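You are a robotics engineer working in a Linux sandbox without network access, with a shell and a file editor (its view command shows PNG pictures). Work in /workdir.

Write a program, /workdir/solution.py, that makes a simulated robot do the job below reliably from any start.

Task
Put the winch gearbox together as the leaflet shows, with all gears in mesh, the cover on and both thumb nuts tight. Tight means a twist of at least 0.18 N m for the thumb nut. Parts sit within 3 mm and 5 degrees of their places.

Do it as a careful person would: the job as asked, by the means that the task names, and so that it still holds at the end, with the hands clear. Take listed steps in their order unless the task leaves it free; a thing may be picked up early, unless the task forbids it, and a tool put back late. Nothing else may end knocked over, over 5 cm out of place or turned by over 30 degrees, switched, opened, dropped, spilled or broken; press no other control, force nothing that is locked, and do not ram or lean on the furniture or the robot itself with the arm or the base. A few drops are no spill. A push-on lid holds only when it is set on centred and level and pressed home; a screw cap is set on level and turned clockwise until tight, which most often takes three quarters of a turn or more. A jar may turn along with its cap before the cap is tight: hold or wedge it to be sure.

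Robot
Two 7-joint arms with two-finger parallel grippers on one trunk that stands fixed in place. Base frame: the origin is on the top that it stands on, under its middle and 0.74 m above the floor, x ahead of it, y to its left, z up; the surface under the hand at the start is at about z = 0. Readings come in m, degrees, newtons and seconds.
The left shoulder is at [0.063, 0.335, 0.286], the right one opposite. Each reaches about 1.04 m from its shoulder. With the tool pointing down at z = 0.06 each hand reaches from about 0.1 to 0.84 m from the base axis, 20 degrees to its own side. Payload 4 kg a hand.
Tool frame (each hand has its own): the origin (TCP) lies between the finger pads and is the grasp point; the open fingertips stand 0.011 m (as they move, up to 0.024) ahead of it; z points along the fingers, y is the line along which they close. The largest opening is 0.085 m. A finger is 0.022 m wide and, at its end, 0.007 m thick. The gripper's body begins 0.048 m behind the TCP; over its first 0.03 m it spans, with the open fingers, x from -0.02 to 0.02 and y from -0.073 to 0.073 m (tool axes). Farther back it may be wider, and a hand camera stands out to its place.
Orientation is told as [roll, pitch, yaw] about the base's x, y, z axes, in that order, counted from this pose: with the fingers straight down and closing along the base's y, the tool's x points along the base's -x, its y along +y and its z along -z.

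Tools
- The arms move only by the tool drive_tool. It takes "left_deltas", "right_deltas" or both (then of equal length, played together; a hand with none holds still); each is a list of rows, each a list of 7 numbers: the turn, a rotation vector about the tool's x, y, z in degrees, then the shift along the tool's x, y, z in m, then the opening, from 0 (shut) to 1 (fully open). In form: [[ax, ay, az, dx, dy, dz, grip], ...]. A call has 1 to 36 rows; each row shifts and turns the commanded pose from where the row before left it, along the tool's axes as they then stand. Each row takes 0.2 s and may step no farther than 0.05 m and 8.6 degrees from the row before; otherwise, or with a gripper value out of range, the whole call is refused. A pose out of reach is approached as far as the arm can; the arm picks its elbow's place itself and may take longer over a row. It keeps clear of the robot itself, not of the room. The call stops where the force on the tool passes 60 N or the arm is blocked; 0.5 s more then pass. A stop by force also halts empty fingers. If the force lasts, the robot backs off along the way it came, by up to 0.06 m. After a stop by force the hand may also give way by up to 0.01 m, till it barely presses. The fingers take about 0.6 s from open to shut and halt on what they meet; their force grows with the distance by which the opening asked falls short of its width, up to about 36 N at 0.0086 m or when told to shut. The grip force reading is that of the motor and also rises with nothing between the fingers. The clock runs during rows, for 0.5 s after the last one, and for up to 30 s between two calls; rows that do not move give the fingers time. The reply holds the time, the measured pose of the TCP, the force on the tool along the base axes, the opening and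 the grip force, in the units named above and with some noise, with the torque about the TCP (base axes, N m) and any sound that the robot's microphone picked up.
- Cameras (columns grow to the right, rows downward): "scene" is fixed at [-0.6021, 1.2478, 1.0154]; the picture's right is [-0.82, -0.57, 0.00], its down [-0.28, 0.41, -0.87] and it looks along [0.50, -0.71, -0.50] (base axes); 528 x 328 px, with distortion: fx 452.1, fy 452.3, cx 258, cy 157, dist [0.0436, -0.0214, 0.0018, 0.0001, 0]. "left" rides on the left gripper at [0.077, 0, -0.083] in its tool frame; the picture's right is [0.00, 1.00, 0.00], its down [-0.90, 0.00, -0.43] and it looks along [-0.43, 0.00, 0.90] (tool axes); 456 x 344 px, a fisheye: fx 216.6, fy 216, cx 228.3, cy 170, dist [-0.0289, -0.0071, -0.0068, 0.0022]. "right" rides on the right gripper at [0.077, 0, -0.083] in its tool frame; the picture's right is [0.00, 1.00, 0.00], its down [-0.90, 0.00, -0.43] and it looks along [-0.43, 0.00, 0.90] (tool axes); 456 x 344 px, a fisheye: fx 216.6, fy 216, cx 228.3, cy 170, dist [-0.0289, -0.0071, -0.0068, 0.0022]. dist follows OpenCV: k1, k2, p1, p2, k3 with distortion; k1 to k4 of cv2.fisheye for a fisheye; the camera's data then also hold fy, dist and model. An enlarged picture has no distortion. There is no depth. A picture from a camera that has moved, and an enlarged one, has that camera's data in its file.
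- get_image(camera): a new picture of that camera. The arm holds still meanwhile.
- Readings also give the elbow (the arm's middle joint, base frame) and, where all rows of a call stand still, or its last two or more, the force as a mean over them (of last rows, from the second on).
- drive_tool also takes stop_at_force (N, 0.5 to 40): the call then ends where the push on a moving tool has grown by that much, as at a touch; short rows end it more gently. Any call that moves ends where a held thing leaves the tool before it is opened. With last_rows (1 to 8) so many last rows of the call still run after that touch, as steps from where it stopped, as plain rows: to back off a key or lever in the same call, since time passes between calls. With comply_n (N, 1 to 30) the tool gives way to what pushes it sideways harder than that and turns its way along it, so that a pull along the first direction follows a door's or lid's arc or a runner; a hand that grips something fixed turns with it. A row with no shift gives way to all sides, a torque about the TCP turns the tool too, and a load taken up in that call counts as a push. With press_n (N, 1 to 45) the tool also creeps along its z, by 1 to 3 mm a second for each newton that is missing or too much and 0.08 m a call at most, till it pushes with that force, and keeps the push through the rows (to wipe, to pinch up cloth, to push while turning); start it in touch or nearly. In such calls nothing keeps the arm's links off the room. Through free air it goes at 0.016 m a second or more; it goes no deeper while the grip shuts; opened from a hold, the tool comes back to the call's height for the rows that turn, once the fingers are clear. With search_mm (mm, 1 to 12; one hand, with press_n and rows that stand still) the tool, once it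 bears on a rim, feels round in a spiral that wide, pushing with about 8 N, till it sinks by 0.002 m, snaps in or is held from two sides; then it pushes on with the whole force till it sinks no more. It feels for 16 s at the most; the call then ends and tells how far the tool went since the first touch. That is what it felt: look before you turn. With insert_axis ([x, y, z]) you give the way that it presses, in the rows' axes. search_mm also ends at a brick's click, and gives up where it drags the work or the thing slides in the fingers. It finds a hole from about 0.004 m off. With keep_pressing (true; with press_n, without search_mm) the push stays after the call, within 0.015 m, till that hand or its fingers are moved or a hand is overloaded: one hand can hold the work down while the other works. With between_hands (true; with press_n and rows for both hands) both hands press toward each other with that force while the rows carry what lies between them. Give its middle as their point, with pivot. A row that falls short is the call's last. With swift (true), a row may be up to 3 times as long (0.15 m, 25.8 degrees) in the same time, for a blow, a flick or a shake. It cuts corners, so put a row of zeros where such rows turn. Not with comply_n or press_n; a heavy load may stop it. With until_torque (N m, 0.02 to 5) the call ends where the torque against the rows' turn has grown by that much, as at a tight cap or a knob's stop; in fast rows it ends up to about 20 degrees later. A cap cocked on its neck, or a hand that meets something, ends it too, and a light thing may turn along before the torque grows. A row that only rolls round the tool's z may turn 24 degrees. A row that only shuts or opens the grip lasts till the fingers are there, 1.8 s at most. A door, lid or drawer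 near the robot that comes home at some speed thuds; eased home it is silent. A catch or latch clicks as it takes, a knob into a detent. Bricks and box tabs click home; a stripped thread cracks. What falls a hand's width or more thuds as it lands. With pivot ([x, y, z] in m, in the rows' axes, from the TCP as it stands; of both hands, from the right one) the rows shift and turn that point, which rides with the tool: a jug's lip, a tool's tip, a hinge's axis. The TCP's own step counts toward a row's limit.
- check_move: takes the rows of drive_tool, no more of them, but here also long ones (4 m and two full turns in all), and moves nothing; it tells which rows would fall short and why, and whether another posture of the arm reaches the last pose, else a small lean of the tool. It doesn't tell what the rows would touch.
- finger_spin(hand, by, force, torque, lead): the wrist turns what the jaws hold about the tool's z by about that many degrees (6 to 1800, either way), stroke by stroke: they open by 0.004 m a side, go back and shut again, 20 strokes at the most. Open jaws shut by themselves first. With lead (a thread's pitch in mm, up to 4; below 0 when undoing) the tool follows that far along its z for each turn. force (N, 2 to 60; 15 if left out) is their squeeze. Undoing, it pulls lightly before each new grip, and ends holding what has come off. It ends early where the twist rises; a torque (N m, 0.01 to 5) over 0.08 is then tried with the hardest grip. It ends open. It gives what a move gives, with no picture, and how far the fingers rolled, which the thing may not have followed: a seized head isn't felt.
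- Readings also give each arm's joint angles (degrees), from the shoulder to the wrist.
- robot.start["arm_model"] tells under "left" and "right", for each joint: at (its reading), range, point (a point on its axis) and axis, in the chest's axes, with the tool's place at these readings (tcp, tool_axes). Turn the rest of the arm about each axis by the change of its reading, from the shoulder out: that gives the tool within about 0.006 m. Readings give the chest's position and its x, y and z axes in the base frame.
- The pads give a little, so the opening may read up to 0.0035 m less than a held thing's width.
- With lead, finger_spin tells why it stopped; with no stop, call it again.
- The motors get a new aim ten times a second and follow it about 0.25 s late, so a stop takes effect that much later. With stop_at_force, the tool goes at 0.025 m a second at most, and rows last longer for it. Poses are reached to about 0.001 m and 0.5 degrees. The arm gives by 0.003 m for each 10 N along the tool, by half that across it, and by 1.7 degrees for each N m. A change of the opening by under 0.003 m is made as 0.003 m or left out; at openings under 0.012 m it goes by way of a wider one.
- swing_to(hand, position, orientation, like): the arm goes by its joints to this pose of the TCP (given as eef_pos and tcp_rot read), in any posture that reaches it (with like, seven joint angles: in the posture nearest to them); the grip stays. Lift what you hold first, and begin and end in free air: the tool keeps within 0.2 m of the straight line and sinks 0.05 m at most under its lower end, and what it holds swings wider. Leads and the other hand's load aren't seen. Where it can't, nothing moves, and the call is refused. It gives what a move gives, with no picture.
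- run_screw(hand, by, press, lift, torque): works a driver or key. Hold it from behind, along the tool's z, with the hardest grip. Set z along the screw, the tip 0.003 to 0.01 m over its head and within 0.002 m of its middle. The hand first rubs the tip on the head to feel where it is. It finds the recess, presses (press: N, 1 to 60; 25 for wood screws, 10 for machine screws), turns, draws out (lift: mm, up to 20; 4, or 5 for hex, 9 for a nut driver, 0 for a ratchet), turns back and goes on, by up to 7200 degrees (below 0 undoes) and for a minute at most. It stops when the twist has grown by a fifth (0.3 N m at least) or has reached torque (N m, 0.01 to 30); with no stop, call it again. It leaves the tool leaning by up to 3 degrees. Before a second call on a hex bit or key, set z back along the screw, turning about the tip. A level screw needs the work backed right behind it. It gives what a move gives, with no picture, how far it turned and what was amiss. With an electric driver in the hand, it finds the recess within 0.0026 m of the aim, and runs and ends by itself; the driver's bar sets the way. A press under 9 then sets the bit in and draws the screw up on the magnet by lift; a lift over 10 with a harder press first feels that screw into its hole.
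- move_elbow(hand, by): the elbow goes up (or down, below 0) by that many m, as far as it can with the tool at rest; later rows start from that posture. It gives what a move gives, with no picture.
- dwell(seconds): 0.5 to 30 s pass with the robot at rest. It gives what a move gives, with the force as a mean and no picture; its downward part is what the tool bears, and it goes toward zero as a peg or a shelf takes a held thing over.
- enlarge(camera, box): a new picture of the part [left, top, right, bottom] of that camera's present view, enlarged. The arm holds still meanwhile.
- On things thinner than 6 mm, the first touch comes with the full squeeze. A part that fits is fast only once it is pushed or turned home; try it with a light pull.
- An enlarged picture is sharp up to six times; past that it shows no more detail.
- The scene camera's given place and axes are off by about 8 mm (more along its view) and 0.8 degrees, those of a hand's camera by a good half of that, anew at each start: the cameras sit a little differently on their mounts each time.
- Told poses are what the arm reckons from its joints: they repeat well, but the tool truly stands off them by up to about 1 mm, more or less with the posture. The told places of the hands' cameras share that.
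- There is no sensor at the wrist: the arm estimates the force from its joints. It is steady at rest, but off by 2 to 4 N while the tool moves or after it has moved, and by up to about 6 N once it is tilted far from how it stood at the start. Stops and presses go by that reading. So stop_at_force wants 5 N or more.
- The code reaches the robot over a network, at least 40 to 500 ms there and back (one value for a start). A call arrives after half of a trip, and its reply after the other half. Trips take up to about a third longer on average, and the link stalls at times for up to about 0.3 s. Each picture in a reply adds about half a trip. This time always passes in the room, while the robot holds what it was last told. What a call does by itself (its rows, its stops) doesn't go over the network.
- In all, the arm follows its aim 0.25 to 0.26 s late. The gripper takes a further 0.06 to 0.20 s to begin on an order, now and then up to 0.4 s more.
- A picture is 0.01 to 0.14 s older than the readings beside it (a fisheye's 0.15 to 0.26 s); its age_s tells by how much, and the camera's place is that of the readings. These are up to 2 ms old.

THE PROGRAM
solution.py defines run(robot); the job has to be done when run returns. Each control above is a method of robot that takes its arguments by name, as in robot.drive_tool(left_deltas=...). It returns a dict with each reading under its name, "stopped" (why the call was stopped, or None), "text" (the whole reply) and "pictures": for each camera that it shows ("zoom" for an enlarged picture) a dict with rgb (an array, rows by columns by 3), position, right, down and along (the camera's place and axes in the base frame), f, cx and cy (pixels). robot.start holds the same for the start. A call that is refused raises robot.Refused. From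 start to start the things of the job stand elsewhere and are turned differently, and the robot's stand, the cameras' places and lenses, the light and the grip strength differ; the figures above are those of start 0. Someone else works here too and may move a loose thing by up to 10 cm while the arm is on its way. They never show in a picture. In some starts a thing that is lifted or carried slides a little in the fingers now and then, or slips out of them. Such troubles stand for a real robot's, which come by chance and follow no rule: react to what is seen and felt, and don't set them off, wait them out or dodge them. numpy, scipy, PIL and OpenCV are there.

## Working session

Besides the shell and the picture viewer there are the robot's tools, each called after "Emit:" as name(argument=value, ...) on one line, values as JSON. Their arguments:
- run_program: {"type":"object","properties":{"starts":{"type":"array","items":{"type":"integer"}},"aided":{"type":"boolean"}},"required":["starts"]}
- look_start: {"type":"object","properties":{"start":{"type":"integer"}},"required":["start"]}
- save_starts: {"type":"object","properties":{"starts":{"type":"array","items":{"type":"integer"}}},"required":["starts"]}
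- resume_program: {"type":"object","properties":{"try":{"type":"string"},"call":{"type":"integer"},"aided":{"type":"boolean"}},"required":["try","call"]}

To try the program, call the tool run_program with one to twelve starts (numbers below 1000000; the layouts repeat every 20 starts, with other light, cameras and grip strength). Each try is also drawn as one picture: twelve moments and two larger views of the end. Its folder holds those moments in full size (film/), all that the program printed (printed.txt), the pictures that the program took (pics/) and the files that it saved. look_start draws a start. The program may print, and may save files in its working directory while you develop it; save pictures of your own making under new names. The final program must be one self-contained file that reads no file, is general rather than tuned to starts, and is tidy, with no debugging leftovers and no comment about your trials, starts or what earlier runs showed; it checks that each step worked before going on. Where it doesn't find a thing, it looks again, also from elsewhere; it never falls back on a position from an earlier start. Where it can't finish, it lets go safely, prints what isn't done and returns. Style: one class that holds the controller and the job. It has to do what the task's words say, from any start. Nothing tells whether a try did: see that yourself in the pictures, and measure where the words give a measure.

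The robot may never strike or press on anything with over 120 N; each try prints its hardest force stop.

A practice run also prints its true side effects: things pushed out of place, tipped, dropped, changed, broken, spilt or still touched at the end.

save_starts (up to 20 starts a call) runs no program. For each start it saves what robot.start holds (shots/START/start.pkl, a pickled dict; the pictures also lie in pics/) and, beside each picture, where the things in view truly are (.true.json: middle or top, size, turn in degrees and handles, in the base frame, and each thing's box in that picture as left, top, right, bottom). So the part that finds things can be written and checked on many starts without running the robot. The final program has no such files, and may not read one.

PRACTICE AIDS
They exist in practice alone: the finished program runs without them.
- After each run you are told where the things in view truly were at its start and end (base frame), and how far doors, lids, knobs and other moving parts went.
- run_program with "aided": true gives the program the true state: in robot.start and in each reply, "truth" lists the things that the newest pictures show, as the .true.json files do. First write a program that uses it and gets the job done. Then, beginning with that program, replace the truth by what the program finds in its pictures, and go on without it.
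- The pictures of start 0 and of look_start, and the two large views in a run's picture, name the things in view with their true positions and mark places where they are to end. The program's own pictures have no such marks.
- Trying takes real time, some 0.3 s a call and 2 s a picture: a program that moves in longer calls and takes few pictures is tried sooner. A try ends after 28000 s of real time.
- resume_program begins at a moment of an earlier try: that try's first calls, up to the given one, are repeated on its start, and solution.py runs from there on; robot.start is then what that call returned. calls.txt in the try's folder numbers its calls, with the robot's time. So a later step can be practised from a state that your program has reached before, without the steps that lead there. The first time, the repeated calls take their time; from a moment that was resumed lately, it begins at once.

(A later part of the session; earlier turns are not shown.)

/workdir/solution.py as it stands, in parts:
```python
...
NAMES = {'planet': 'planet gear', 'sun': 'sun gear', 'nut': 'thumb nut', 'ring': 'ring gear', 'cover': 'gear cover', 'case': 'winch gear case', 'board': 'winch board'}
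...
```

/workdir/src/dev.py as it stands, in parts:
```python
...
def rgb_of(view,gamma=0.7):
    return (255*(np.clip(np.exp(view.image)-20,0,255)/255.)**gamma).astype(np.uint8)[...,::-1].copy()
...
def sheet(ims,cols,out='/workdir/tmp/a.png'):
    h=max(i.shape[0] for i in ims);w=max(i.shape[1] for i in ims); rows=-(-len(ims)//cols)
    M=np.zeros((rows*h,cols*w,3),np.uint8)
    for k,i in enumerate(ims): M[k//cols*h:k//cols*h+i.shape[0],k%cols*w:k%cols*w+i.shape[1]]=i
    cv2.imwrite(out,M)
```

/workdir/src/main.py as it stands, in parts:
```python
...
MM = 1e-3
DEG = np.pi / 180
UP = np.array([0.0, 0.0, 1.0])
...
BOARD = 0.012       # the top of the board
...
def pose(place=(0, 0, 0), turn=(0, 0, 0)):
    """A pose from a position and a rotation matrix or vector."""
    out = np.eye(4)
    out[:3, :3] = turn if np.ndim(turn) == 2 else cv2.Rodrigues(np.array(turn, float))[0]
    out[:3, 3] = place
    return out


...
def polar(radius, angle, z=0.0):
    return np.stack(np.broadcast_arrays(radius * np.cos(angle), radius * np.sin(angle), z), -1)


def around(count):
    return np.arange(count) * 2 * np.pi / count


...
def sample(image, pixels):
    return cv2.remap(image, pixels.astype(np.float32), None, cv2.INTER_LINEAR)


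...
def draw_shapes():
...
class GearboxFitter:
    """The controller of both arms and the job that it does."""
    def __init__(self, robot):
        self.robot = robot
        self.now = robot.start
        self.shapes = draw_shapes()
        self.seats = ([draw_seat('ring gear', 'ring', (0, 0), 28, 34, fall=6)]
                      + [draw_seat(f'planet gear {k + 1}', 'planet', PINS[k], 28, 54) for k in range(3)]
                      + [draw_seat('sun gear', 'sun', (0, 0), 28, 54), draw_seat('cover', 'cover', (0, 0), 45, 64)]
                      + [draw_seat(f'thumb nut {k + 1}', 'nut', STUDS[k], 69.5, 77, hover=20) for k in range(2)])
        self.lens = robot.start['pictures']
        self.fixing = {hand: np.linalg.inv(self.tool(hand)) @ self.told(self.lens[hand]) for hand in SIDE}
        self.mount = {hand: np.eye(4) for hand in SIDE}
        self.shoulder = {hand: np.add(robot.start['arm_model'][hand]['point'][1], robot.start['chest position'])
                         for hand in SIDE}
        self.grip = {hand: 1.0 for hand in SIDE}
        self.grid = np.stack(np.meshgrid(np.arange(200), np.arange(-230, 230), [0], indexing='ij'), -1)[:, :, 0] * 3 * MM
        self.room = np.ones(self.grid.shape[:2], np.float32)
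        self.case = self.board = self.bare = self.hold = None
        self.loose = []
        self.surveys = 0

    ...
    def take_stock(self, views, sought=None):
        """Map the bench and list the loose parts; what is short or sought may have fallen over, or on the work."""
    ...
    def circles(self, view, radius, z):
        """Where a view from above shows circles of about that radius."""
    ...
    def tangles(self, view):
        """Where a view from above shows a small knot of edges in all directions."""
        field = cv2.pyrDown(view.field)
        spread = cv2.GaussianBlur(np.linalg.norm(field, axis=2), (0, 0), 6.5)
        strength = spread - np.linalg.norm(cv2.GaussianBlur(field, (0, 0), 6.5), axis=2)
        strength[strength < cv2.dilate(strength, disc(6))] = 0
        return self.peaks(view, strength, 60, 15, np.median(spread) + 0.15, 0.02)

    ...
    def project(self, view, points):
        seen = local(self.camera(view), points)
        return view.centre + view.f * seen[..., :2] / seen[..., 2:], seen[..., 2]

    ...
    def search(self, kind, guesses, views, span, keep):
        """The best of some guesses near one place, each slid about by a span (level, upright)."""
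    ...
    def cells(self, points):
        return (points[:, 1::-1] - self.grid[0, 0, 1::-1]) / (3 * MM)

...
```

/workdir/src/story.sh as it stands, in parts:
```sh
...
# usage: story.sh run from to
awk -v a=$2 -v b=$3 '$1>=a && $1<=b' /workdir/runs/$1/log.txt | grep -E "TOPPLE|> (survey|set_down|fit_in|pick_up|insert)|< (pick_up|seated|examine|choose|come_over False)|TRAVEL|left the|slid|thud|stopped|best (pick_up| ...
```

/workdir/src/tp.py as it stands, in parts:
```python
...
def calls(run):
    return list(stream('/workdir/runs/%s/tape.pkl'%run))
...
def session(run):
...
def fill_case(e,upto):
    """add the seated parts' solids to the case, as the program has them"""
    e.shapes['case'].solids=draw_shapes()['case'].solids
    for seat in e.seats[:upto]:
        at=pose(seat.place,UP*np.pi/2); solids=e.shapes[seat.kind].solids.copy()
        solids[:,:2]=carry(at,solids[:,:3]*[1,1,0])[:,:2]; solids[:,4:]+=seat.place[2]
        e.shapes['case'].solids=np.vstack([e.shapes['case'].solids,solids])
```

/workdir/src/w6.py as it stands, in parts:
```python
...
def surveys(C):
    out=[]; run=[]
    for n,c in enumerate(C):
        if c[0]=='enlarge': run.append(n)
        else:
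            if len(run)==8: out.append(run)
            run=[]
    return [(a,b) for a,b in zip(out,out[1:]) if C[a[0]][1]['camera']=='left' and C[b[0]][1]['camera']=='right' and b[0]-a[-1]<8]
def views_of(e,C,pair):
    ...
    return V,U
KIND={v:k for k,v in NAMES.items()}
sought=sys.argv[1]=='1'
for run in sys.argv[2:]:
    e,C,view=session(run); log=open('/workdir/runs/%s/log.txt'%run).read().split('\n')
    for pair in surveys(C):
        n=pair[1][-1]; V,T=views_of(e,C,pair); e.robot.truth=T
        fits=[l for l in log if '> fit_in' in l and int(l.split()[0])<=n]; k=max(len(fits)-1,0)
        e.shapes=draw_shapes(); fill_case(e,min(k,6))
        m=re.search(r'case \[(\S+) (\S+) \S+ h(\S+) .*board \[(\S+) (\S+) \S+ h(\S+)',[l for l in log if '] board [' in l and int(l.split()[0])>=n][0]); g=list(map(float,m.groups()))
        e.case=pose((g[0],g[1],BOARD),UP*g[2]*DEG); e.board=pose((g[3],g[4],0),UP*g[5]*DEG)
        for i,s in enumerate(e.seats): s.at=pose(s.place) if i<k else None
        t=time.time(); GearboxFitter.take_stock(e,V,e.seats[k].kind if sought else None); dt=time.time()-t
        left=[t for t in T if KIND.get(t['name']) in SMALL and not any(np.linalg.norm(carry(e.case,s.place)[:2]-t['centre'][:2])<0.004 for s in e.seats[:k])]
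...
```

```bash
cd /workdir/src; python3 - <<'EOF'
s=open('w6.py').read()
i=s.index('KIND={v:k'); open('sv.py','w').write(s[:i]+'''KIND={v:k for k,v in NAMES.items()}
def survey_state(run,e,C,pair,log):
    n=pair[1][-1]; V,T=views_of(e,C,pair); e.robot.truth=T
    fits=[l for l in log if '> fit_in' in l and int(l.split()[0])<=n]; k=max(len(fits)-1,0)
    e.shapes=draw_shapes(); fill_case(e,min(k,6))
    m=re.search(r'case \\[(\\S+) (\\S+) \\S+ h(\\S+) .*board \\[(\\S+) (\\S+) \\S+ h(\\S+)',[l for l in log if '] board [' in l and int(l.split()[0])>=n][0]); g=list(map(float,m.groups()))
    e.case=pose((g[0],g[1],BOARD),UP*g[2]*DEG); e.board=pose((g[3],g[4],0),UP*g[5]*DEG)
    for i,s in enumerate(e.seats): s.at=pose(s.place) if i<k else None
    return V,T,k
def logof(run): return open('/workdir/runs/%s/log.txt'%run).read().split('\\n')
''')
EOF
cat > w9.py <<'EOF'
from sv import *
ims=[]
for run,idx in (('024_start90',(0,1)),('024_start96',(0,-2)),('021_start69',(0,))):
    e,C,view=session(run); S=surveys(C)
    for i in idx:
        V,T,k=survey_state(run,e,C,S[i],logof(run)); GearboxFitter.take_stock(e,V)
        for t in T:
            if t['name']!='planet gear' or t['centre'][2]>0.04: continue
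            v=V[0 if t['centre'][1]>-0.05 else 1]; spots=e.tangles(v)+e.circles(v,0.0137,0.025)
            spot=min(spots,key=lambda s:np.linalg.norm((s-t['centre'])[:2]))
            rings = spot + polar(np.arange(1, 31, 2)[:, None] * MM, around(36)); colours = sample(v.image, e.project(v, rings)[0])
            alone = sample(np.float32(e.bare), e.cells(spot + polar(0.033, around(24)))[None]).mean()
            print(run,i,t['centre'],'off %.1f'%(np.linalg.norm((spot-t['centre'])[:2])/MM),'dark %.2f'%(np.median(colours[-2:])-colours[:8].mean(2).min()),'brass %.2f'%(colours[3:8, :, 0] - colours[3:8, :, 2]).mean(),'bg %.2f'%np.median(colours[-2:,:,0]-colours[-2:,:,2]),'alone %.2f'%alone)
            x,y=e.project(v,np.array(t['centre']))[0].astype(int); im=rgb_of(v)[max(y-60,0):y+60,max(x-60,0):x+60]; im=cv2.resize(im,(300,300),interpolation=cv2.INTER_CUBIC); cv2.putText(im,'%s %d %s'%(run[-2:],i,t['centre'][:2]),(3,12),0,0.42,(0,255,255)); ims.append(im)
sheet(ims,4)
EOF
python3 w9.py
```

```text
024_start90 0 [0.399, 0.2, 0.026] off 2.6 dark 2.05 brass 0.70 bg -0.29 alone 0.89
024_start90 0 [0.264, 0.2, 0.026] off 1.7 dark 1.19 brass 0.07 bg -0.28 alone 0.86
024_start90 0 [0.182, 0.097, 0.026] off 2.4 dark 1.36 brass 0.32 bg -0.28 alone 0.98
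024_start90 1 [0.264, 0.2, 0.026] off 2.8 dark 1.18 brass 0.30 bg -0.28 alone 0.89
024_start96 0 [0.371, 0.173, 0.026] off 4.2 dark 1.79 brass 0.92 bg -0.09 alone 0.91
024_start96 0 [0.264, 0.198, 0.026] off 2.8 dark 1.19 brass 0.30 bg -0.07 alone 0.92
024_start96 0 [0.129, -0.1, 0.026] off 4.0 dark 1.40 brass 1.10 bg 0.05 alone 0.96
024_start96 -2 [0.259, 0.199, 0.026] off 1.9 dark 1.23 brass 0.36 bg -0.07 alone 0.92
021_start69 0 [0.458, 0.187, 0.022] off 5.0 dark 1.43 brass 0.95 bg -0.07 alone 0.96
021_start69 0 [0.328, 0.153, 0.026] off 1.5 dark 1.62 brass 0.87 bg -0.06 alone 1.00
021_start69 0 [0.159, 0.112, 0.02] off 0.3 dark 1.50 brass 0.96 bg -0.05 alone 0.98
```

View /workdir/tmp/a.png

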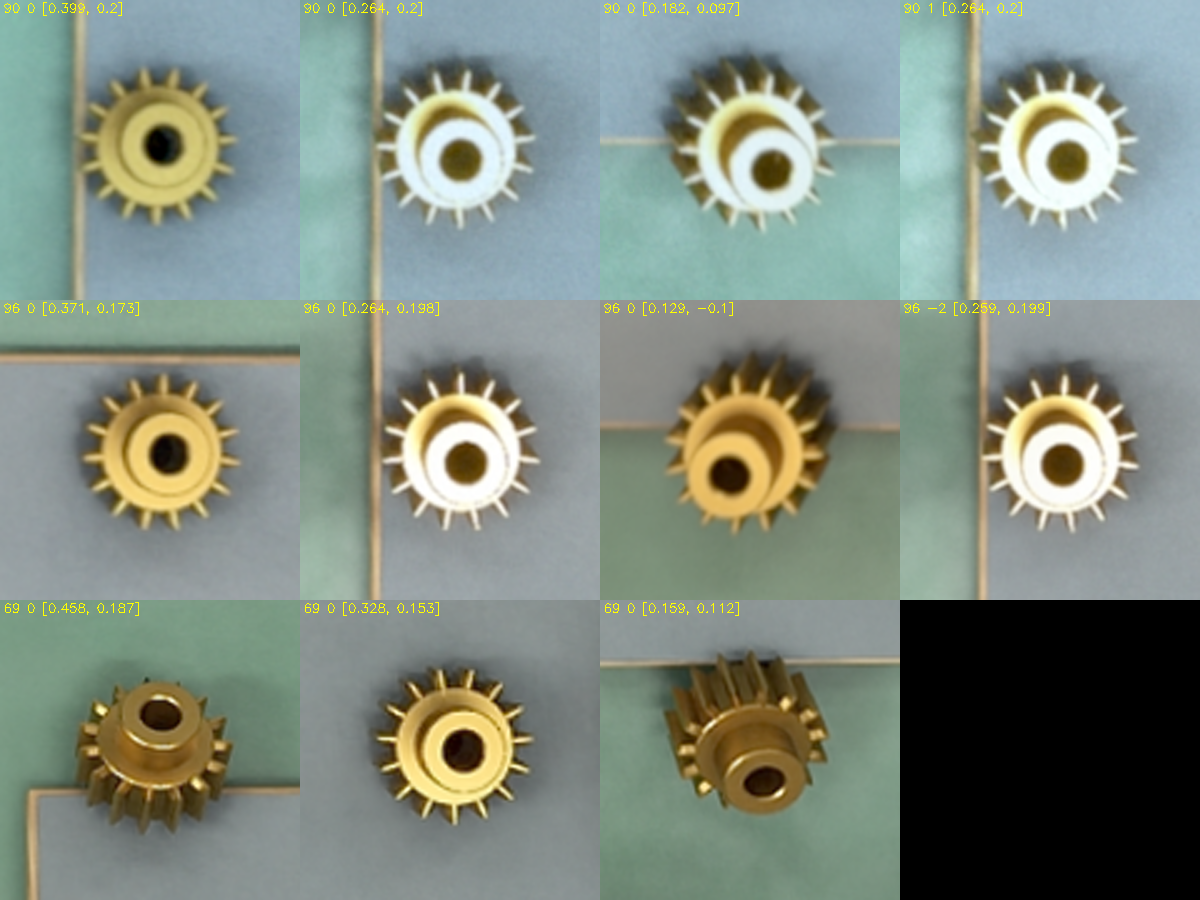

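```bash
cd /workdir/runs; grep -E "loose nut\[0.2[56]" 024_start90/log.txt | cut -c1-140; awk '$1>=254' 024_start96/log.txt | grep -v "best examine" | sed -E 's/^ *([0-9]+) +[0-9.]+ +[0-9]+ +/\1 /' | cut -c1-290 | head -60; cd ../src; python3 - <<'EOF'
from tp import *
C=calls('024_start96')
for n in list(range(258,267))+list(range(280,290)):
    r=C[n][2]
    if C[n][0]=='drive_tool':
        h='left' if 'left_deltas' in C[n][1] else 'right'; print(n,h,len(C[n][1][h+'_deltas']),r[h+'_eef_pos'],r[h+'_tcp_rot'],r[h+'_joint angles'],r[h+'_elbow'])
EOF
```

```text
  43   83.6  356  loose nut[0.2669 0.1933 0.0128 h0.4 t26.3] s0.59 TRUE d[97.2, 179.3, 7.6] dyaw 79.4 tilt 54
 148  302.4 1091   loose nut[0.2662 0.1932 0.0129 h-0.0 t25.6] s0.60 TRUE d[96.7, 179.3, 7.6] dyaw 79.0 tilt 54
 181  401.9 1476   loose nut[0.2612 0.1920 0.0128 h0.3 t28.3] s0.62 TRUE d[95.0, 179.5, 7.4] dyaw 79.3 tilt 54
 222  545.9 2003   loose nut[0.2600 0.1999 0.0121 h-0.3 t10.0] s0.62 TRUE d[94.3, 183.6, 7.5] dyaw 78.7 tilt 54
 261  672.2 2467   loose nut[0.2680 0.1956 0.0128 h1.2 t21.4] s0.57 TRUE d[98.2, 179.5, 7.8] dyaw 80.2 tilt 54
254 best seated ring [0.2909 -0.1506 0.0400 h-0.7 t0.0] s0.65 TRUE d[-1.1, -0.6, 0.0] dyaw 3.6 tilt 0
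254 best seated planet [0.3246 -0.1514 0.0400 h33.9 t0.0] s0.59 TRUE d[-1.4, -1.4, -0.5] dyaw -0.1 tilt 0
254 best seated planet [0.2743 -0.1214 0.0400 h34.1 t0.0] s0.72 TRUE d[-1.7, -0.4, -0.5] dyaw 0.1 tilt 0
254 < seated True
254 > fit_in sun gear
255 > examine right sun[0.0929 -0.2224 -0.0003 h10.0 t1.6] s0.49
259 < examine True
259 > pick_up right sun[0.0911 -0.2222 0.0000 h39.7 t0.0] s0.78
259 > choose right <6480> sun[0.0911 -0.2222 0.0000 h39.7 t0.0] s0.78
260 < choose opt c5.1 [0.0979 -0.2106 0.0368 az59.7 t30.0]
262 best pick_up sun [0.0906 -0.2228 0.0001 h39.5 t0.0] s0.79 TRUE d[-1.4, 1.2, -0.4] dyaw -0.5 tilt 0
263 - drive_ r 14 {'stop_at_force': 8} [0.0976, -0.2119, 0.0366] F [1.7, 2.3, 2.5] gap 0.0341 0.1  
264 - drive_ r 1  [0.0981, -0.2111, 0.0379] F [1.7, 4.3, 4.6] gap 0.0245 42.6  
264 > let_go right 0.0338
266 < pick_up False
266 > examine right sun[0.0911 -0.2222 0.0000 h39.7 t0.0] s0.78
270 < examine True
270 > pick_up right sun[0.0894 -0.2240 0.0000 h-9.3 t0.0] s0.77
270 > choose right <10584> sun[0.0894 -0.2240 0.0000 h-9.3 t0.0] s0.77
271 < choose opt c5.1 [0.0960 -0.2123 0.0368 az60.7 t30.0]
273 best pick_up sun [0.0896 -0.2248 0.0004 h-8.5 t0.0] s0.75 TRUE d[-1.4, 1.2, -0.1] dyaw 0.5 tilt 0
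274 - drive_ r 14 {'stop_at_force': 8} [0.096, -0.2133, 0.0368] F [1.6, 1.9, 1.0] gap 0.0341 0.0  
275 - drive_ r 1  [0.0962, -0.2131, 0.0372] F [-0.1, 2.9, 1.3] gap 0.0248 43.4  
275 > let_go right 0.0338
277 < pick_up False
278 > examine left sun[0.0894 -0.2240 0.0000 h-9.3 t0.0] s0.77
282 < examine True
282 > pick_up left sun[0.0860 -0.2274 0.0000 h11.5 t0.0] s0.73
282 > choose left <10584> sun[0.0860 -0.2274 0.0000 h11.5 t0.0] s0.73
283 < choose opt c4.5 [0.0926 -0.2191 0.0389 az-128.5 t20.0]
285 best pick_up sun [0.0872 -0.2277 0.0002 h11.9 t0.0] s0.82 TRUE d[0.2, -0.7, -0.3] dyaw -0.1 tilt 0
286 - drive_ l 14 {'stop_at_force': 8} [0.0937, -0.2211, 0.0388] F [1.0, 0.1, 3.5] gap 0.0335 0.1  
287 - drive_ l 1  [0.0944, -0.222, 0.0419] F [1.6, 0.6, 7.4] gap 0.0183 43.0  
288 - drive_ l 14  [0.0937, -0.2199, 0.0997] F [0.6, -0.6, 0.6] gap 0.0183 42.1 left hand out of reach, approached as far as the arm can: row 8 (row 8: the arm would meet the other arm; short by 0.004 m and 0.0 degrees) 
289 best in_hand sun [0.0870 -0.2294 0.0589 h4.7 t0.2] s0.75 TRUE d[-0.0, -0.4, 1.4] dyaw -0.3 tilt 0
289 hold [-3.  -0.7 42.3] lean [-0. 20.] h 133.1
289 < pick_up True
289 > set_down
289 > choose left <1152>
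290 - check_move: left hand would fall short: row 1 (row 1: the arm would meet the other arm; short by 0.05 m and 0.0 degrees; another posture of the arm reaches the last pose)
291 - check_move: left hand would fall short: row 1 (row 1: the arm would meet the other arm; short by 0.05 m and 0.0 degrees; another posture of the arm reaches the last pose)
292 - check_move: left hand would fall short: row 1 (row 1: the arm would meet the other arm; short by 0.05 m and 0.0 degrees; another posture of the arm reaches the last pose)
293 - check_move: left hand would fall short: row 1 (row 1: the arm would meet the other arm; short by 0.05 m and 0.0 degrees; another posture of the arm reaches the last pose)
294 - check_move: left hand would fall short: row 1 (row 1: the arm would meet the other arm; short by 0.05 m and 0.0 degrees; another posture of the arm reaches the last pose)
295 - check_move: left hand would fall short: row 1 (row 1: the arm would meet the other arm; short by 0.05 m and 0.0 degrees; another posture of the arm reaches the last pose)
296 - check_move: left hand would fall short: row 1 (row 1: the arm would meet the other arm; short by 0.05 m and 0.0 degrees; another posture of the arm reaches the last pose)
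297 - check_move: left hand would fall short: row 1 (row 1: the arm would meet the other arm; short by 0.05 m and 0.0 degrees; another posture of the arm reaches the last pose)
298 - check_move: left hand would fall short: row 1, 2 (row 1: the arm would meet the other arm; short by 0.05 m and 0.0 degrees; another posture of the arm reaches the last pose)
299 - check_move: left hand would fall short: row 1 (row 1: the arm would meet the other arm; short by 0.05 m and 0.0 degrees; another posture of the arm reaches the last pose)
300 - check_move: left hand would fall short: row 1 (row 1: the arm would meet the other arm; short by 0.05 m and 0.0 degrees; another posture of the arm reaches the last pose)
301 - check_move: left hand would fall short: row 1, 2 (row 1: the arm would meet the other arm; short by 0.05 m and 0.0 degrees; another posture of the arm reaches the last pose)
302 - check_move: left hand would fall short: row 1 (row 1: the arm would meet the other arm; short by 0.05 m and 0.0 degrees; another posture of the arm reaches the last pose)
303 - check_move: left hand would fall short: row 1 (row 1: the arm would meet the other arm; short by 0.05 m and 0.0 degrees; another posture of the arm reaches the last pose)
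304 - check_move: left hand would fall short: row 1, 2 (row 1: the arm would meet the other arm; short by 0.05 m and 0.0 degrees; another posture of the arm reaches the last pose)
304 > clear_hands
304 > set_down
304 > choose left <1152>
305 - check_move: left hand would fall short: row 1 (row 1: the arm would meet the other arm; short by 0.05 m and 0.0 degrees; another posture of the arm reaches the last pose)
306 - check_move: left hand would fall short: row 1 (row 1: the arm would meet the other arm; short by 0.05 m and 0.0 degrees; another posture of the arm reaches the last pose)
307 - check_move: left hand would fall short: row 1 (row 1: the arm would meet the other arm; short by 0.05 m and 0.0 degrees; another posture of the arm reaches the last pose)
258 right 15 [0.2008, -0.2055, 0.2302] [0.0, -0.1, -54.9] [28.7, -11.4, -10.0, 131.4, -2.2, 59.8, 87.7] [-0.0109, -0.3752, 0.698]
261 right 18 [0.1087, -0.1905, 0.0754] [-0.1, -30.0, -120.1] [50.3, 32.9, -19.4, 133.0, 7.7, 45.8, -16.5] [0.2089, -0.1591, 0.64]
263 right 14 [0.0976, -0.2119, 0.0366] [-0.1, -29.9, -120.1] [52.8, 39.3, -16.4, 138.3, 10.8, 34.0, -19.1] [0.2249, -0.122, 0.6119]
264 right 1 [0.0981, -0.2111, 0.0379] [0.0, -29.8, -120.1] [52.8, 39.0, -16.5, 138.2, 10.7, 34.2, -19.2] [0.2241, -0.1239, 0.614]
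265 right 1 [0.0982, -0.2111, 0.0379] [-0.1, -29.9, -120.1] [52.7, 39.1, -16.6, 138.1, 10.7, 34.3, -19.1] [0.2241, -0.123, 0.6138]
266 right 13 [0.1035, -0.2023, 0.1489] [-0.1, -29.9, -120.1] [46.2, 19.4, -23.0, 131.0, 2.7, 60.6, -12.1] [0.159, -0.2349, 0.6841]
281 left 15 [0.1999, -0.2359, 0.2302] [0.1, 0.0, 142.6] [82.2, 40.9, 13.2, 61.4, -8.8, 78.5, -33.0] [0.1031, 0.0568, 0.603]
284 left 19 [0.1031, -0.2063, 0.0814] [0.1, 20.0, 51.7] [63.3, 41.1, -20.0, 100.5, -5.3, 27.6, 55.5] [0.1887, 0.0868, 0.605]
286 left 14 [0.0937, -0.2211, 0.0388] [0.1, 20.0, 51.7] [65.8, 46.7, -19.0, 99.2, -4.4, 23.0, 54.7] [0.19, 0.0551, 0.576]
287 left 1 [0.0944, -0.222, 0.0419] [-0.2, 20.1, 51.7] [65.7, 46.3, -19.0, 99.2, -4.4, 23.0, 54.6] [0.19, 0.056, 0.578]
288 left 14 [0.0937, -0.2199, 0.0997] [0.1, 19.9, 51.7] [65.1, 40.1, -19.8, 97.4, -4.6, 31.1, 52.9] [0.1779, 0.088, 0.6091]
```

```bash
cd /workdir; ls; ls runs | tail -8; wc -l src/main.py; sed -n 1,440p src/main.py
```

```text
data
pics
runs
shots
solution.py
src
start0
tmp
tools
024_start87
024_start90
024_start91
024_start93
024_start95
024_start96
024_start97
024_start98
1313 src/main.py
"""Puts the winch gearbox together with both arms, guided by the hand cameras.

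Each part is known by its edges, which are fitted to enlarged pictures: on the
bench, in the hand and in the case. Poses are 4 x 4 matrices in the base frame.
Lengths are in metres and angles in radians; only the shapes are drawn up in mm.
"""
import heapq
from contextlib import suppress
from itertools import product
from types import SimpleNamespace as Record

import cv2
import numpy as np

MM = 1e-3
DEG = np.pi / 180
UP = np.array([0.0, 0.0, 1.0])
FLIP = np.diag([1.0, -1.0, -1.0, 1.0])
SIDE = {'left': 1, 'right': -1}
OTHER = {'left': 'right', 'right': 'left'}
OPENING = 0.085     # of the fingers, at the most
TIP = 0.023         # from the TCP to the fingertips
WRIST = 0.31        # from the TCP back to the wrist
BOARD = 0.012       # the top of the board
LEAD = 0.001        # of the studs' thread
CARRY = 0.15        # the lowest TCP height for crossing the bench
POSTURE = [-13, 4, 25, 98, 0, 78, 38]   # the joint angles of a parked arm
SMALL = ('planet', 'sun', 'nut')
TILTS = (0, 14, 28, 42, 56, 72, 90, 108, 126, 144, 162, 180)
# A slack tells how far a fit may shift and turn a shape, along and about x, y and z.
LEVEL = [4 * MM, 4 * MM, 0, 0, 0, 5 * DEG]


def pose(place=(0, 0, 0), turn=(0, 0, 0)):
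    """A pose from a position and a rotation matrix or vector."""
    out = np.eye(4)
    out[:3, :3] = turn if np.ndim(turn) == 2 else cv2.Rodrigues(np.array(turn, float))[0]
    out[:3, 3] = place
    return out


def spin(angle):
    return pose(turn=UP * angle)


def carry(frame, points):
    return np.asarray(points) @ frame[:3, :3].T + frame[:3, 3]


def local(frame, points):
    return (np.asarray(points) - frame[:3, 3]) @ frame[:3, :3]


def unit(vectors):
    return vectors / (np.linalg.norm(vectors, axis=-1, keepdims=True) + 1e-12)


def polar(radius, angle, z=0.0):
    return np.stack(np.broadcast_arrays(radius * np.cos(angle), radius * np.sin(angle), z), -1)


def around(count):
    return np.arange(count) * 2 * np.pi / count


def wrap(angle, period=2 * np.pi):
    return (angle + period / 2) % period - period / 2


def lean(frame):
    """The level rotation vector that takes the vertical to the frame's z."""
    x, y, z = frame[:3, 2]
    return unit(np.array([-y, x, 0.0])) * np.arccos(np.clip(z, -1, 1))


def tilt(frame):
    return np.arccos(np.clip(frame[..., 2, 2], -1, 1))


def heading(frame):
    """Where the frame's x points once its z is set upright."""
    return np.arctan2(frame[..., 1, 0] - frame[..., 0, 1], frame[..., 0, 0] + frame[..., 1, 1])


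def pointing_down(place, azimuth, leaning=(0, 0, 0)):
    """A tool pose with its camera on the side of that azimuth."""
    return pose(place, leaning) @ spin(azimuth) @ FLIP


def doubled(normals):
    """Directions at twice their angle, so that an edge counts with either sign."""
    x, y = normals.T
    return np.stack([x * x - y * y, 2 * x * y], 1).astype(np.float32)


def sample(image, pixels):
    return cv2.remap(image, pixels.astype(np.float32), None, cv2.INTER_LINEAR)


def disc(radius):
    return cv2.getStructuringElement(cv2.MORPH_ELLIPSE, (2 * round(radius) + 1,) * 2)


def draw_shape(step, solids, circles, lines=(), walls=(), grips=(), slab=None, teeth=0, phases=1):
    """A shape from its measures in mm, with the origin under its middle.

    Solids are upright tubes (x, y, inner radius, outer radius, bottom, top), and walls
    names those whose outline shows. Circles are (x, y, radius, z). A grip is (distance
    from the axis, width, bottom, top); the first one is the grip for fitting the part.
    A slab is a plate (half length, half width, top).
    """
    points, tangents, lines = [], [], list(lines)
    if slab:
        corners = np.array(slab) * [[1, 1, 1], [-1, 1, 1], [-1, -1, 1], [1, -1, 1]]
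        lines += zip(corners, np.roll(corners, 1, 0))
    for x, y, radius, z in circles:
        angles = around(max(12, int(2 * np.pi * radius / step)))
        points.append(polar(radius, angles, z) + [x, y, 0])
        tangents.append(polar(1, angles + np.pi / 2))
    for start, end in np.array(lines, float):
        count = max(2, round(np.linalg.norm(end - start) / step))
        points.append(start + np.outer((np.arange(count) + 0.5) / count, end - start))
        tangents.append(np.tile(unit(end - start), (count, 1)))
    points, solids = np.vstack(points) * MM, np.reshape(solids, (-1, 6)) * MM
    return Record(points=points, tangents=np.vstack(tangents), step=step * MM, solids=solids,
                  walls=solids[list(walls)], grips=np.array(grips) * MM, teeth=teeth, phases=phases,
                  slab=slab and np.array(slab) * MM, middle=UP * points[:, 2].max() / 2,
                  radius=np.linalg.norm(points[:, :2], axis=1).max())


def draw_flanks(teeth, r0, w0, r1, w1, z):
    return [(polar(r0, a, z) + polar(side * w0, a + np.pi / 2),
             polar(r1, a, z) + polar(side * w1, a + np.pi / 2))
            for a in around(teeth) for side in (-1, 1)]


def draw_chamfer(radius, z, inward, down):
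    """The two circles of a broken corner."""
    return [(0, 0, radius - inward, z), (0, 0, radius, z - down)]


def draw_gear(teeth, hub, root, tip):
    tips = [polar(tip, a, np.array([2.3, 13.7])) + polar(side * 0.68, a + np.pi / 2)
            for a in around(teeth) for side in (-1, 1)]
    return draw_shape(
        1.2, [(0, 0, 5.2, hub, 16, 27), (0, 0, 5.2, root, 0, 16), (0, 0, 5.2, tip - 1, 1, 15)],
        [*draw_chamfer(hub, 27, 0.55, 0.55), *draw_chamfer(5.3, 27, -0.55, 0.55), (0, 0, hub, 16),
         *draw_chamfer(root, 16, 0.55, 0.55), *draw_chamfer(root, 0, 0.55, -0.55),
         *draw_chamfer(5.25, 0, -0.95, -0.9)],
        tips + [line for z in (0, 16) for line in draw_flanks(teeth, root, 0.45, tip - 0.4, 0.45, z)],
        walls=[0], grips=[(0, 2 * hub, 16, 27), (0, 2 * tip - 1, 0, 16)], teeth=teeth, phases=4)


PINS = [*polar(33.75, around(3))[:, :2], (0, 0)]
STUDS = [(0, 77.5), (0, -77.5)]


def draw_shapes():
    ears = (77.5, -77.5)
    return {
        'planet': draw_gear(15, 11, 15.9, 20.9),
        'sun': draw_gear(12, 9.4, 12.2, 17.25),
        'nut': draw_shape(
            1.0, [(0, 0, 3.3, 14, 5.5, 15), (0, 0, 3.3, 7, 0, 5.5)],
            [*draw_chamfer(13.5, 15, 0.5, 0.5), *draw_chamfer(3.4, 15, -0.6, 0.5), (0, 0, 14, 6),
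             (0, 0, 6.9, 0.1), (0, 0, 3.7, 0.1), (0, 0, 7, 5)],
            walls=[0, 1], grips=[(0, 27.2, 4, 15)]),
        'ring': draw_shape(
            2.0, [(0, 0, 50.5, 61.75, 0, 16)],
            [(0, 0, 61.5, 15.8), (0, 0, 55.8, 15.8), (0, 0, 61.5, 0.2)],
            draw_flanks(42, 50.3, 0.35, 55.3, 0.7, 16), walls=[0],
            grips=[(56, 11.5, -1, 16), (-56, 11.5, -1, 16)], teeth=42, phases=4),
        'cover': draw_shape(
            2.0, [(0, 0, 0, 22, 18, 34), (0, 0, 0, 62, 0, 18)] + [(x, 0, 3.8, 10.4, 13, 18.5) for x in ears],
            [(0, 0, 21.8, 33.8), (0, 0, 22, 18), (0, 0, 61.8, 17.8), (0, 0, 61.8, 0.2)]
            + [(x, 0, *circle) for x in ears for circle in ((3.8, 17.5), (4.8, 18.5), (10.4, 18.5))],
            [((side * 62, y, 18), (side * 72, y, 18)) for side in (1, -1) for y in (9.5, -9.5)],
            walls=[0, 1], grips=[(0, 44, 18, 34)], teeth=2, phases=45),
        'case': draw_shape(
            2.5, [(0, 0, 0, 68, 12, 28), (0, 0, 62.2, 68, 28, 33.7)]
            + [(*pin, 0, 4.85, 28, 53.7) for pin in PINS]
            + [(*stud, 0, *rest) for stud in STUDS for rest in ((8.05, 12, 58), (2.9, 58, 77))],
            [(0, 0, 68.2, 33.5), (0, 0, 64, 33.3), (0, 0, 62.4, 28.2)]
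            + [(*pin, 3.5, 53.7) for pin in PINS] + [(*stud, 8, 58) for stud in STUDS],
            walls=range(2, 10), slab=(80, 100, 12), teeth=1, phases=90),
        'board': draw_shape(5.0, [], [], slab=(135, 370, 12)),
    }


def draw_seat(name, kind, place, z, entry, hover=5, fall=0):
    """A part's place in the case, with its bottom at z.

    The part may first touch at the entry height and is lined up so far (hover) over that.
    Where the fingers cannot follow it all the way, it slides down the rest (fall).
    """
    return Record(name=name, kind=kind, place=np.array([*place, z]) * MM, entry=(entry - z) * MM,
                  hover=(entry + hover - z) * MM, fall=fall * MM, at=None)


def loose_part(kind, at, score, sure=False, atop=False):
    """A part that is yet to be fitted: sure once seen from close by, atop if it lies on another."""
    return Record(kind=kind, at=at, score=score, sure=sure, atop=atop)


class GearboxFitter:
    """The controller of both arms and the job that it does."""

    def __init__(self, robot):
        self.robot = robot
        self.now = robot.start
        self.shapes = draw_shapes()
        self.seats = ([draw_seat('ring gear', 'ring', (0, 0), 28, 34, fall=6)]
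                      + [draw_seat(f'planet gear {k + 1}', 'planet', PINS[k], 28, 54) for k in range(3)]
                      + [draw_seat('sun gear', 'sun', (0, 0), 28, 54), draw_seat('cover', 'cover', (0, 0), 45, 64)]
                      + [draw_seat(f'thumb nut {k + 1}', 'nut', STUDS[k], 69.5, 77, hover=20) for k in range(2)])
        self.lens = robot.start['pictures']
        self.fixing = {hand: np.linalg.inv(self.tool(hand)) @ self.told(self.lens[hand]) for hand in SIDE}
        self.mount = {hand: np.eye(4) for hand in SIDE}
        self.shoulder = {hand: np.add(robot.start['arm_model'][hand]['point'][1], robot.start['chest position'])
                         for hand in SIDE}
        self.grip = {hand: 1.0 for hand in SIDE}
        self.grid = np.stack(np.meshgrid(np.arange(200), np.arange(-230, 230), [0], indexing='ij'), -1)[:, :, 0] * 3 * MM
        self.room = np.ones(self.grid.shape[:2], np.float32)
        self.case = self.board = self.bare = self.hold = None
        self.loose = []
        self.surveys = 0

    # ---------------------------------------------------------------- the job

    def work(self):
        todo = list(self.seats)
        try:
            self.prepare()
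            while todo:
                self.fit_in(todo[0])
                if todo[0].kind == 'nut':
                    self.tighten(todo[0])
                todo.pop(0)
        except (RuntimeError, self.robot.Refused) as trouble:
            print(f'Stopped: {trouble}. Not done: {", ".join(seat.name for seat in todo)}.')
        self.clear_hands()

    def prepare(self):
        """Find the case, learn from it how each camera sits, and take stock."""
        for hand in SIDE:
            self.unwind(hand)
        for _ in range(3):
            views = self.overviews()
            if self.find_case(views) and all(self.calibrate(hand) for hand in SIDE) and self.find_board(views):
                self.take_stock(views)
                return
            self.case = None
        raise RuntimeError('the gear case on its board was not found')

    def fit_in(self, seat):
        """Bring a part to its seat, and see that it sits there."""
        misses = dict.fromkeys(SIDE, 0)
        for _ in range(12):
            hand, part = self.find_part(seat, misses)
            if np.linalg.norm(local(self.case, part.at[:3, 3]) - seat.place) < 4 * MM and self.seated(hand, seat):
                self.forget(part)
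                return
            if not self.pick_up(hand, part):
                misses[hand] += 1
                continue
            if self.held_square():
                misses[hand] += 1
                self.insert(seat)
            if self.hold:
                self.set_down()
            elif self.seated(hand, seat):
                return
            else:
                self.survey()
        raise RuntimeError(f'the {seat.name} could not be put in')

    def find_part(self, seat, misses):
        """A loose part for the seat, seen from close by, and the hand that is to take it."""
        for tries in range(4):
            while part := self.next_part(seat.kind):
                hand = min(SIDE, key=lambda hand: self.effort(hand, part, seat) + 2 * misses[hand])
                self.use(hand)
                found = self.examine(hand, part)
                if found and part.kind == seat.kind:
                    return hand, part
                if not found and not tries and part.score > 0.45:
                    break
            self.survey(seat.kind)
        raise RuntimeError(f'no {seat.name} was found')

    def next_part(self, kind):
        """The likeliest loose part of that kind; what lies on the case has to come off first."""
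        likely = [part for part in self.loose
                  if part.kind == kind or ({kind, part.kind} == {'sun', 'nut'} and not part.sure)]
        return max(likely, default=None, key=lambda part: part.score + part.sure + 2 * part.atop
                   if part.kind == kind else 0.4 * min(part.score, 1.1 - part.score))

    def pick_up(self, hand, part):
        shape = self.shapes[part.kind]
        grasp = self.choose(hand, self.grasps(part), part)
        if not grasp:
            return False
        self.grip[hand] = grasp.gap / OPENING
        if not self.travel(hand, grasp.tool @ pose(-0.045 * UP)):
            return False
        view = self.look(hand, carry(part.at, shape.middle), shape.radius + 0.015)
        at, score = self.best(part.kind, [part.at], [view], 5 * MM, [3 * MM] * 2 + [0.3 * MM, 0, 0, 2 * DEG])
        if score < 0.4:
            self.survey()
            return False
        tool = pose(carry(at, shape.middle) - carry(part.at, shape.middle)) @ grasp.tool
        self.move(hand, tool @ pose(0.7 * MM * UP), stride=4 * MM, stop_at_force=8)
        if np.linalg.norm(self.tool(hand)[:3, 3] - tool[:3, 3]) < 3 * MM:
            self.fingers(hand, 0)
            self.hold = Record(hand=hand, kind=part.kind, grip=grasp.grip, at=np.linalg.inv(self.tool(hand)) @ at)
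        if not self.holding():
            self.let_go(hand, grasp.gap)
            return False
        self.forget(part)
        self.rise(hand)
        if not self.in_hand():
            self.survey()
        return bool(self.hold)

    def insert(self, seat):
        """Lower the held part into its seat and let go; keep hold of it if it will not go in."""
        hand, gap = self.hold.hand, self.hold.grip[1] + 7 * MM
        plan = self.choose(hand, [Record(cost=0, gap=gap, tool=self.setting(seat, azimuth, 2.5 * seat.fall),
                                         azimuth=azimuth) for azimuth in around(36)])
        if not plan or not self.come_over(seat, plan.azimuth):
            return
        twist, nudges = 0.0, 0
        for _ in range(6):
            if not self.line_up(seat, plan.azimuth, twist):
                break
            nudge = pose(polar(MM * (nudges > 1), nudges * 2.4))
            over, goal = (nudge @ self.setting(seat, plan.azimuth, height, twist)
                          for height in (seat.entry + 3 * MM, seat.fall - 1.5 * MM))
            self.move(hand, over, goal, stride=2.5 * MM, stop_at_force=10)
            short = self.tool(hand)[2, 3] - goal[2, 3] - 1.5 * MM
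            if short < max(0.4 * seat.entry, 3.5 * MM) or not self.holding():
                self.let_go(hand, gap)
                return
            if seat.kind in ('planet', 'sun') and short < 0.02:
                twist += 0.3 * 2 * np.pi / self.shapes[seat.kind].teeth
            else:
                nudges += 1
            self.move(hand, pose((seat.hover - seat.fall - short) * UP) @ self.tool(hand), stride=5 * MM)
        self.rise(hand)

    def come_over(self, seat, azimuth):
        """Carry the held part over its seat, and look for the case anew if it has been moved."""
        hand = self.hold.hand
        for _ in range(4):
            self.use(hand)
            height = max(0.088 - seat.place[2], seat.hover)
            arrived = self.travel(hand, self.setting(seat, azimuth, height))
            if not (self.in_hand() and self.held_square()):
                return False
            if arrived and self.check_case(hand, seat, 0.02):
                goal = self.setting(seat, azimuth, height)
                if np.linalg.norm(goal[:3, 3] - self.tool(hand)[:3, 3]) > 4 * MM:
                    self.move(hand, goal)
                return True
            if arrived:
                self.use(OTHER[hand])
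                self.find_case([self.overview(OTHER[hand], self.case[1, 3])])
        self.use(hand)
        return False

    def line_up(self, seat, azimuth, twist):
        """Hold the part just over its seat, by the pictures of both; whether they still show both."""
        hand = self.hold.hand
        for _ in range(3):
            self.move(hand, self.setting(seat, azimuth, seat.hover, twist), stride=0.01)
            if not (self.in_hand() and self.held_square() and self.check_case(hand, seat, 5 * MM)):
                return False
            if np.linalg.norm((self.setting(seat, azimuth, 0, twist) - self.tool(hand))[:2, 3]) < 1.5 * MM:
                break
        return True

    def setting(self, seat, azimuth, height=0.0, twist=0.0):
        """The tool pose near that azimuth that holds the part in mesh, so high over its seat."""
        wanted = azimuth - heading(self.case) + heading(FLIP @ self.hold.at)
        if seat.kind in ('planet', 'sun', 'cover'):
            wanted += wrap(self.mesh(seat) + twist - wanted, 2 * np.pi / self.shapes[seat.kind].teeth)
        return self.case @ pose(seat.place + height * UP, wanted * UP) @ np.linalg.inv(self.hold.at)

    def mesh(self, seat):
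        """The turn in the case at which a gear's teeth, or the cover's ears, go in."""
        if seat.kind == 'cover':
            return np.pi / 2
        teeth, phases = self.shapes[seat.kind].teeth, []
        for mate in self.seats[:1] if seat.kind == 'planet' else self.seats[1:4]:
            pin = (seat if seat.kind == 'planet' else mate).place
            toward = np.arctan2(pin[1], pin[0])
            if seat.kind == 'planet':
                passed = (toward - heading(mate.at)) * self.shapes['ring'].teeth
            else:
                passed = (heading(mate.at) - toward - np.pi) * self.shapes['planet'].teeth
            phases.append(toward * teeth - passed - np.pi)
        return np.angle(np.exp(1j * np.array(phases)).sum()) / teeth

    def seated(self, hand, seat):
        """Look whether a part sits in its seat, and note how the gears stand now."""
        at = self.inspect(hand, seat)
        if at is None:
            return False
        seat.at = pose(seat.place, heading(at) * UP)
        case, shape = self.shapes['case'], self.shapes[seat.kind]
        if seat.kind == 'cover':
            seat.at = pose(seat.place, np.pi / 2 * UP)
            case.points = np.vstack([case.points, carry(seat.at, shape.points)])
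            case.tangents = np.vstack([case.tangents, shape.tangents @ seat.at[:3, :3].T])
        if seat.kind != 'nut':
            solids = shape.solids.copy()
            solids[:, :2] = carry(seat.at, solids[:, :3] * [1, 1, 0])[:, :2]
            solids[:, 4:] += seat.place[2]
            case.solids = np.vstack([case.solids, solids])
        if seat.kind == 'planet':
            view = self.look(hand, carry(self.case, 0.044 * UP), 0.068)
            view.blockers.append((self.case, self.shapes['case'].solids))
            for gear in self.seats[:self.seats.index(seat)]:
                guesses = self.turned(gear.kind, self.case @ gear.at)
                at, _ = self.best(gear.kind, guesses, [view], 0, [0.5 * MM] * 2 + [0, 0, 0, 5 * DEG])
                gear.at = pose(gear.place, (heading(at) - heading(self.case)) * UP)
        return True

    def inspect(self, hand, seat):
        """The pose in the case of a part that sits in its seat, seen from up to three sides."""
        shape, views = self.shapes[seat.kind], []
        for swing in (None, -45 * DEG, 45 * DEG):
            place = carry(self.case, seat.place)
            if swing or np.linalg.norm(self.tool(hand)[:3, 3] - place) > 0.15:
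                self.look_over(hand, place, swing or 0, 0.17)
            if not self.check_case(hand, seat, 0.01):
                continue
            views.append(self.look(hand, carry(self.case, seat.place + shape.middle), shape.radius + 0.012))
            views[-1].blockers.append((self.case, self.shapes['case'].solids))
            guesses = self.turned(seat.kind, self.case @ pose(seat.place))
```

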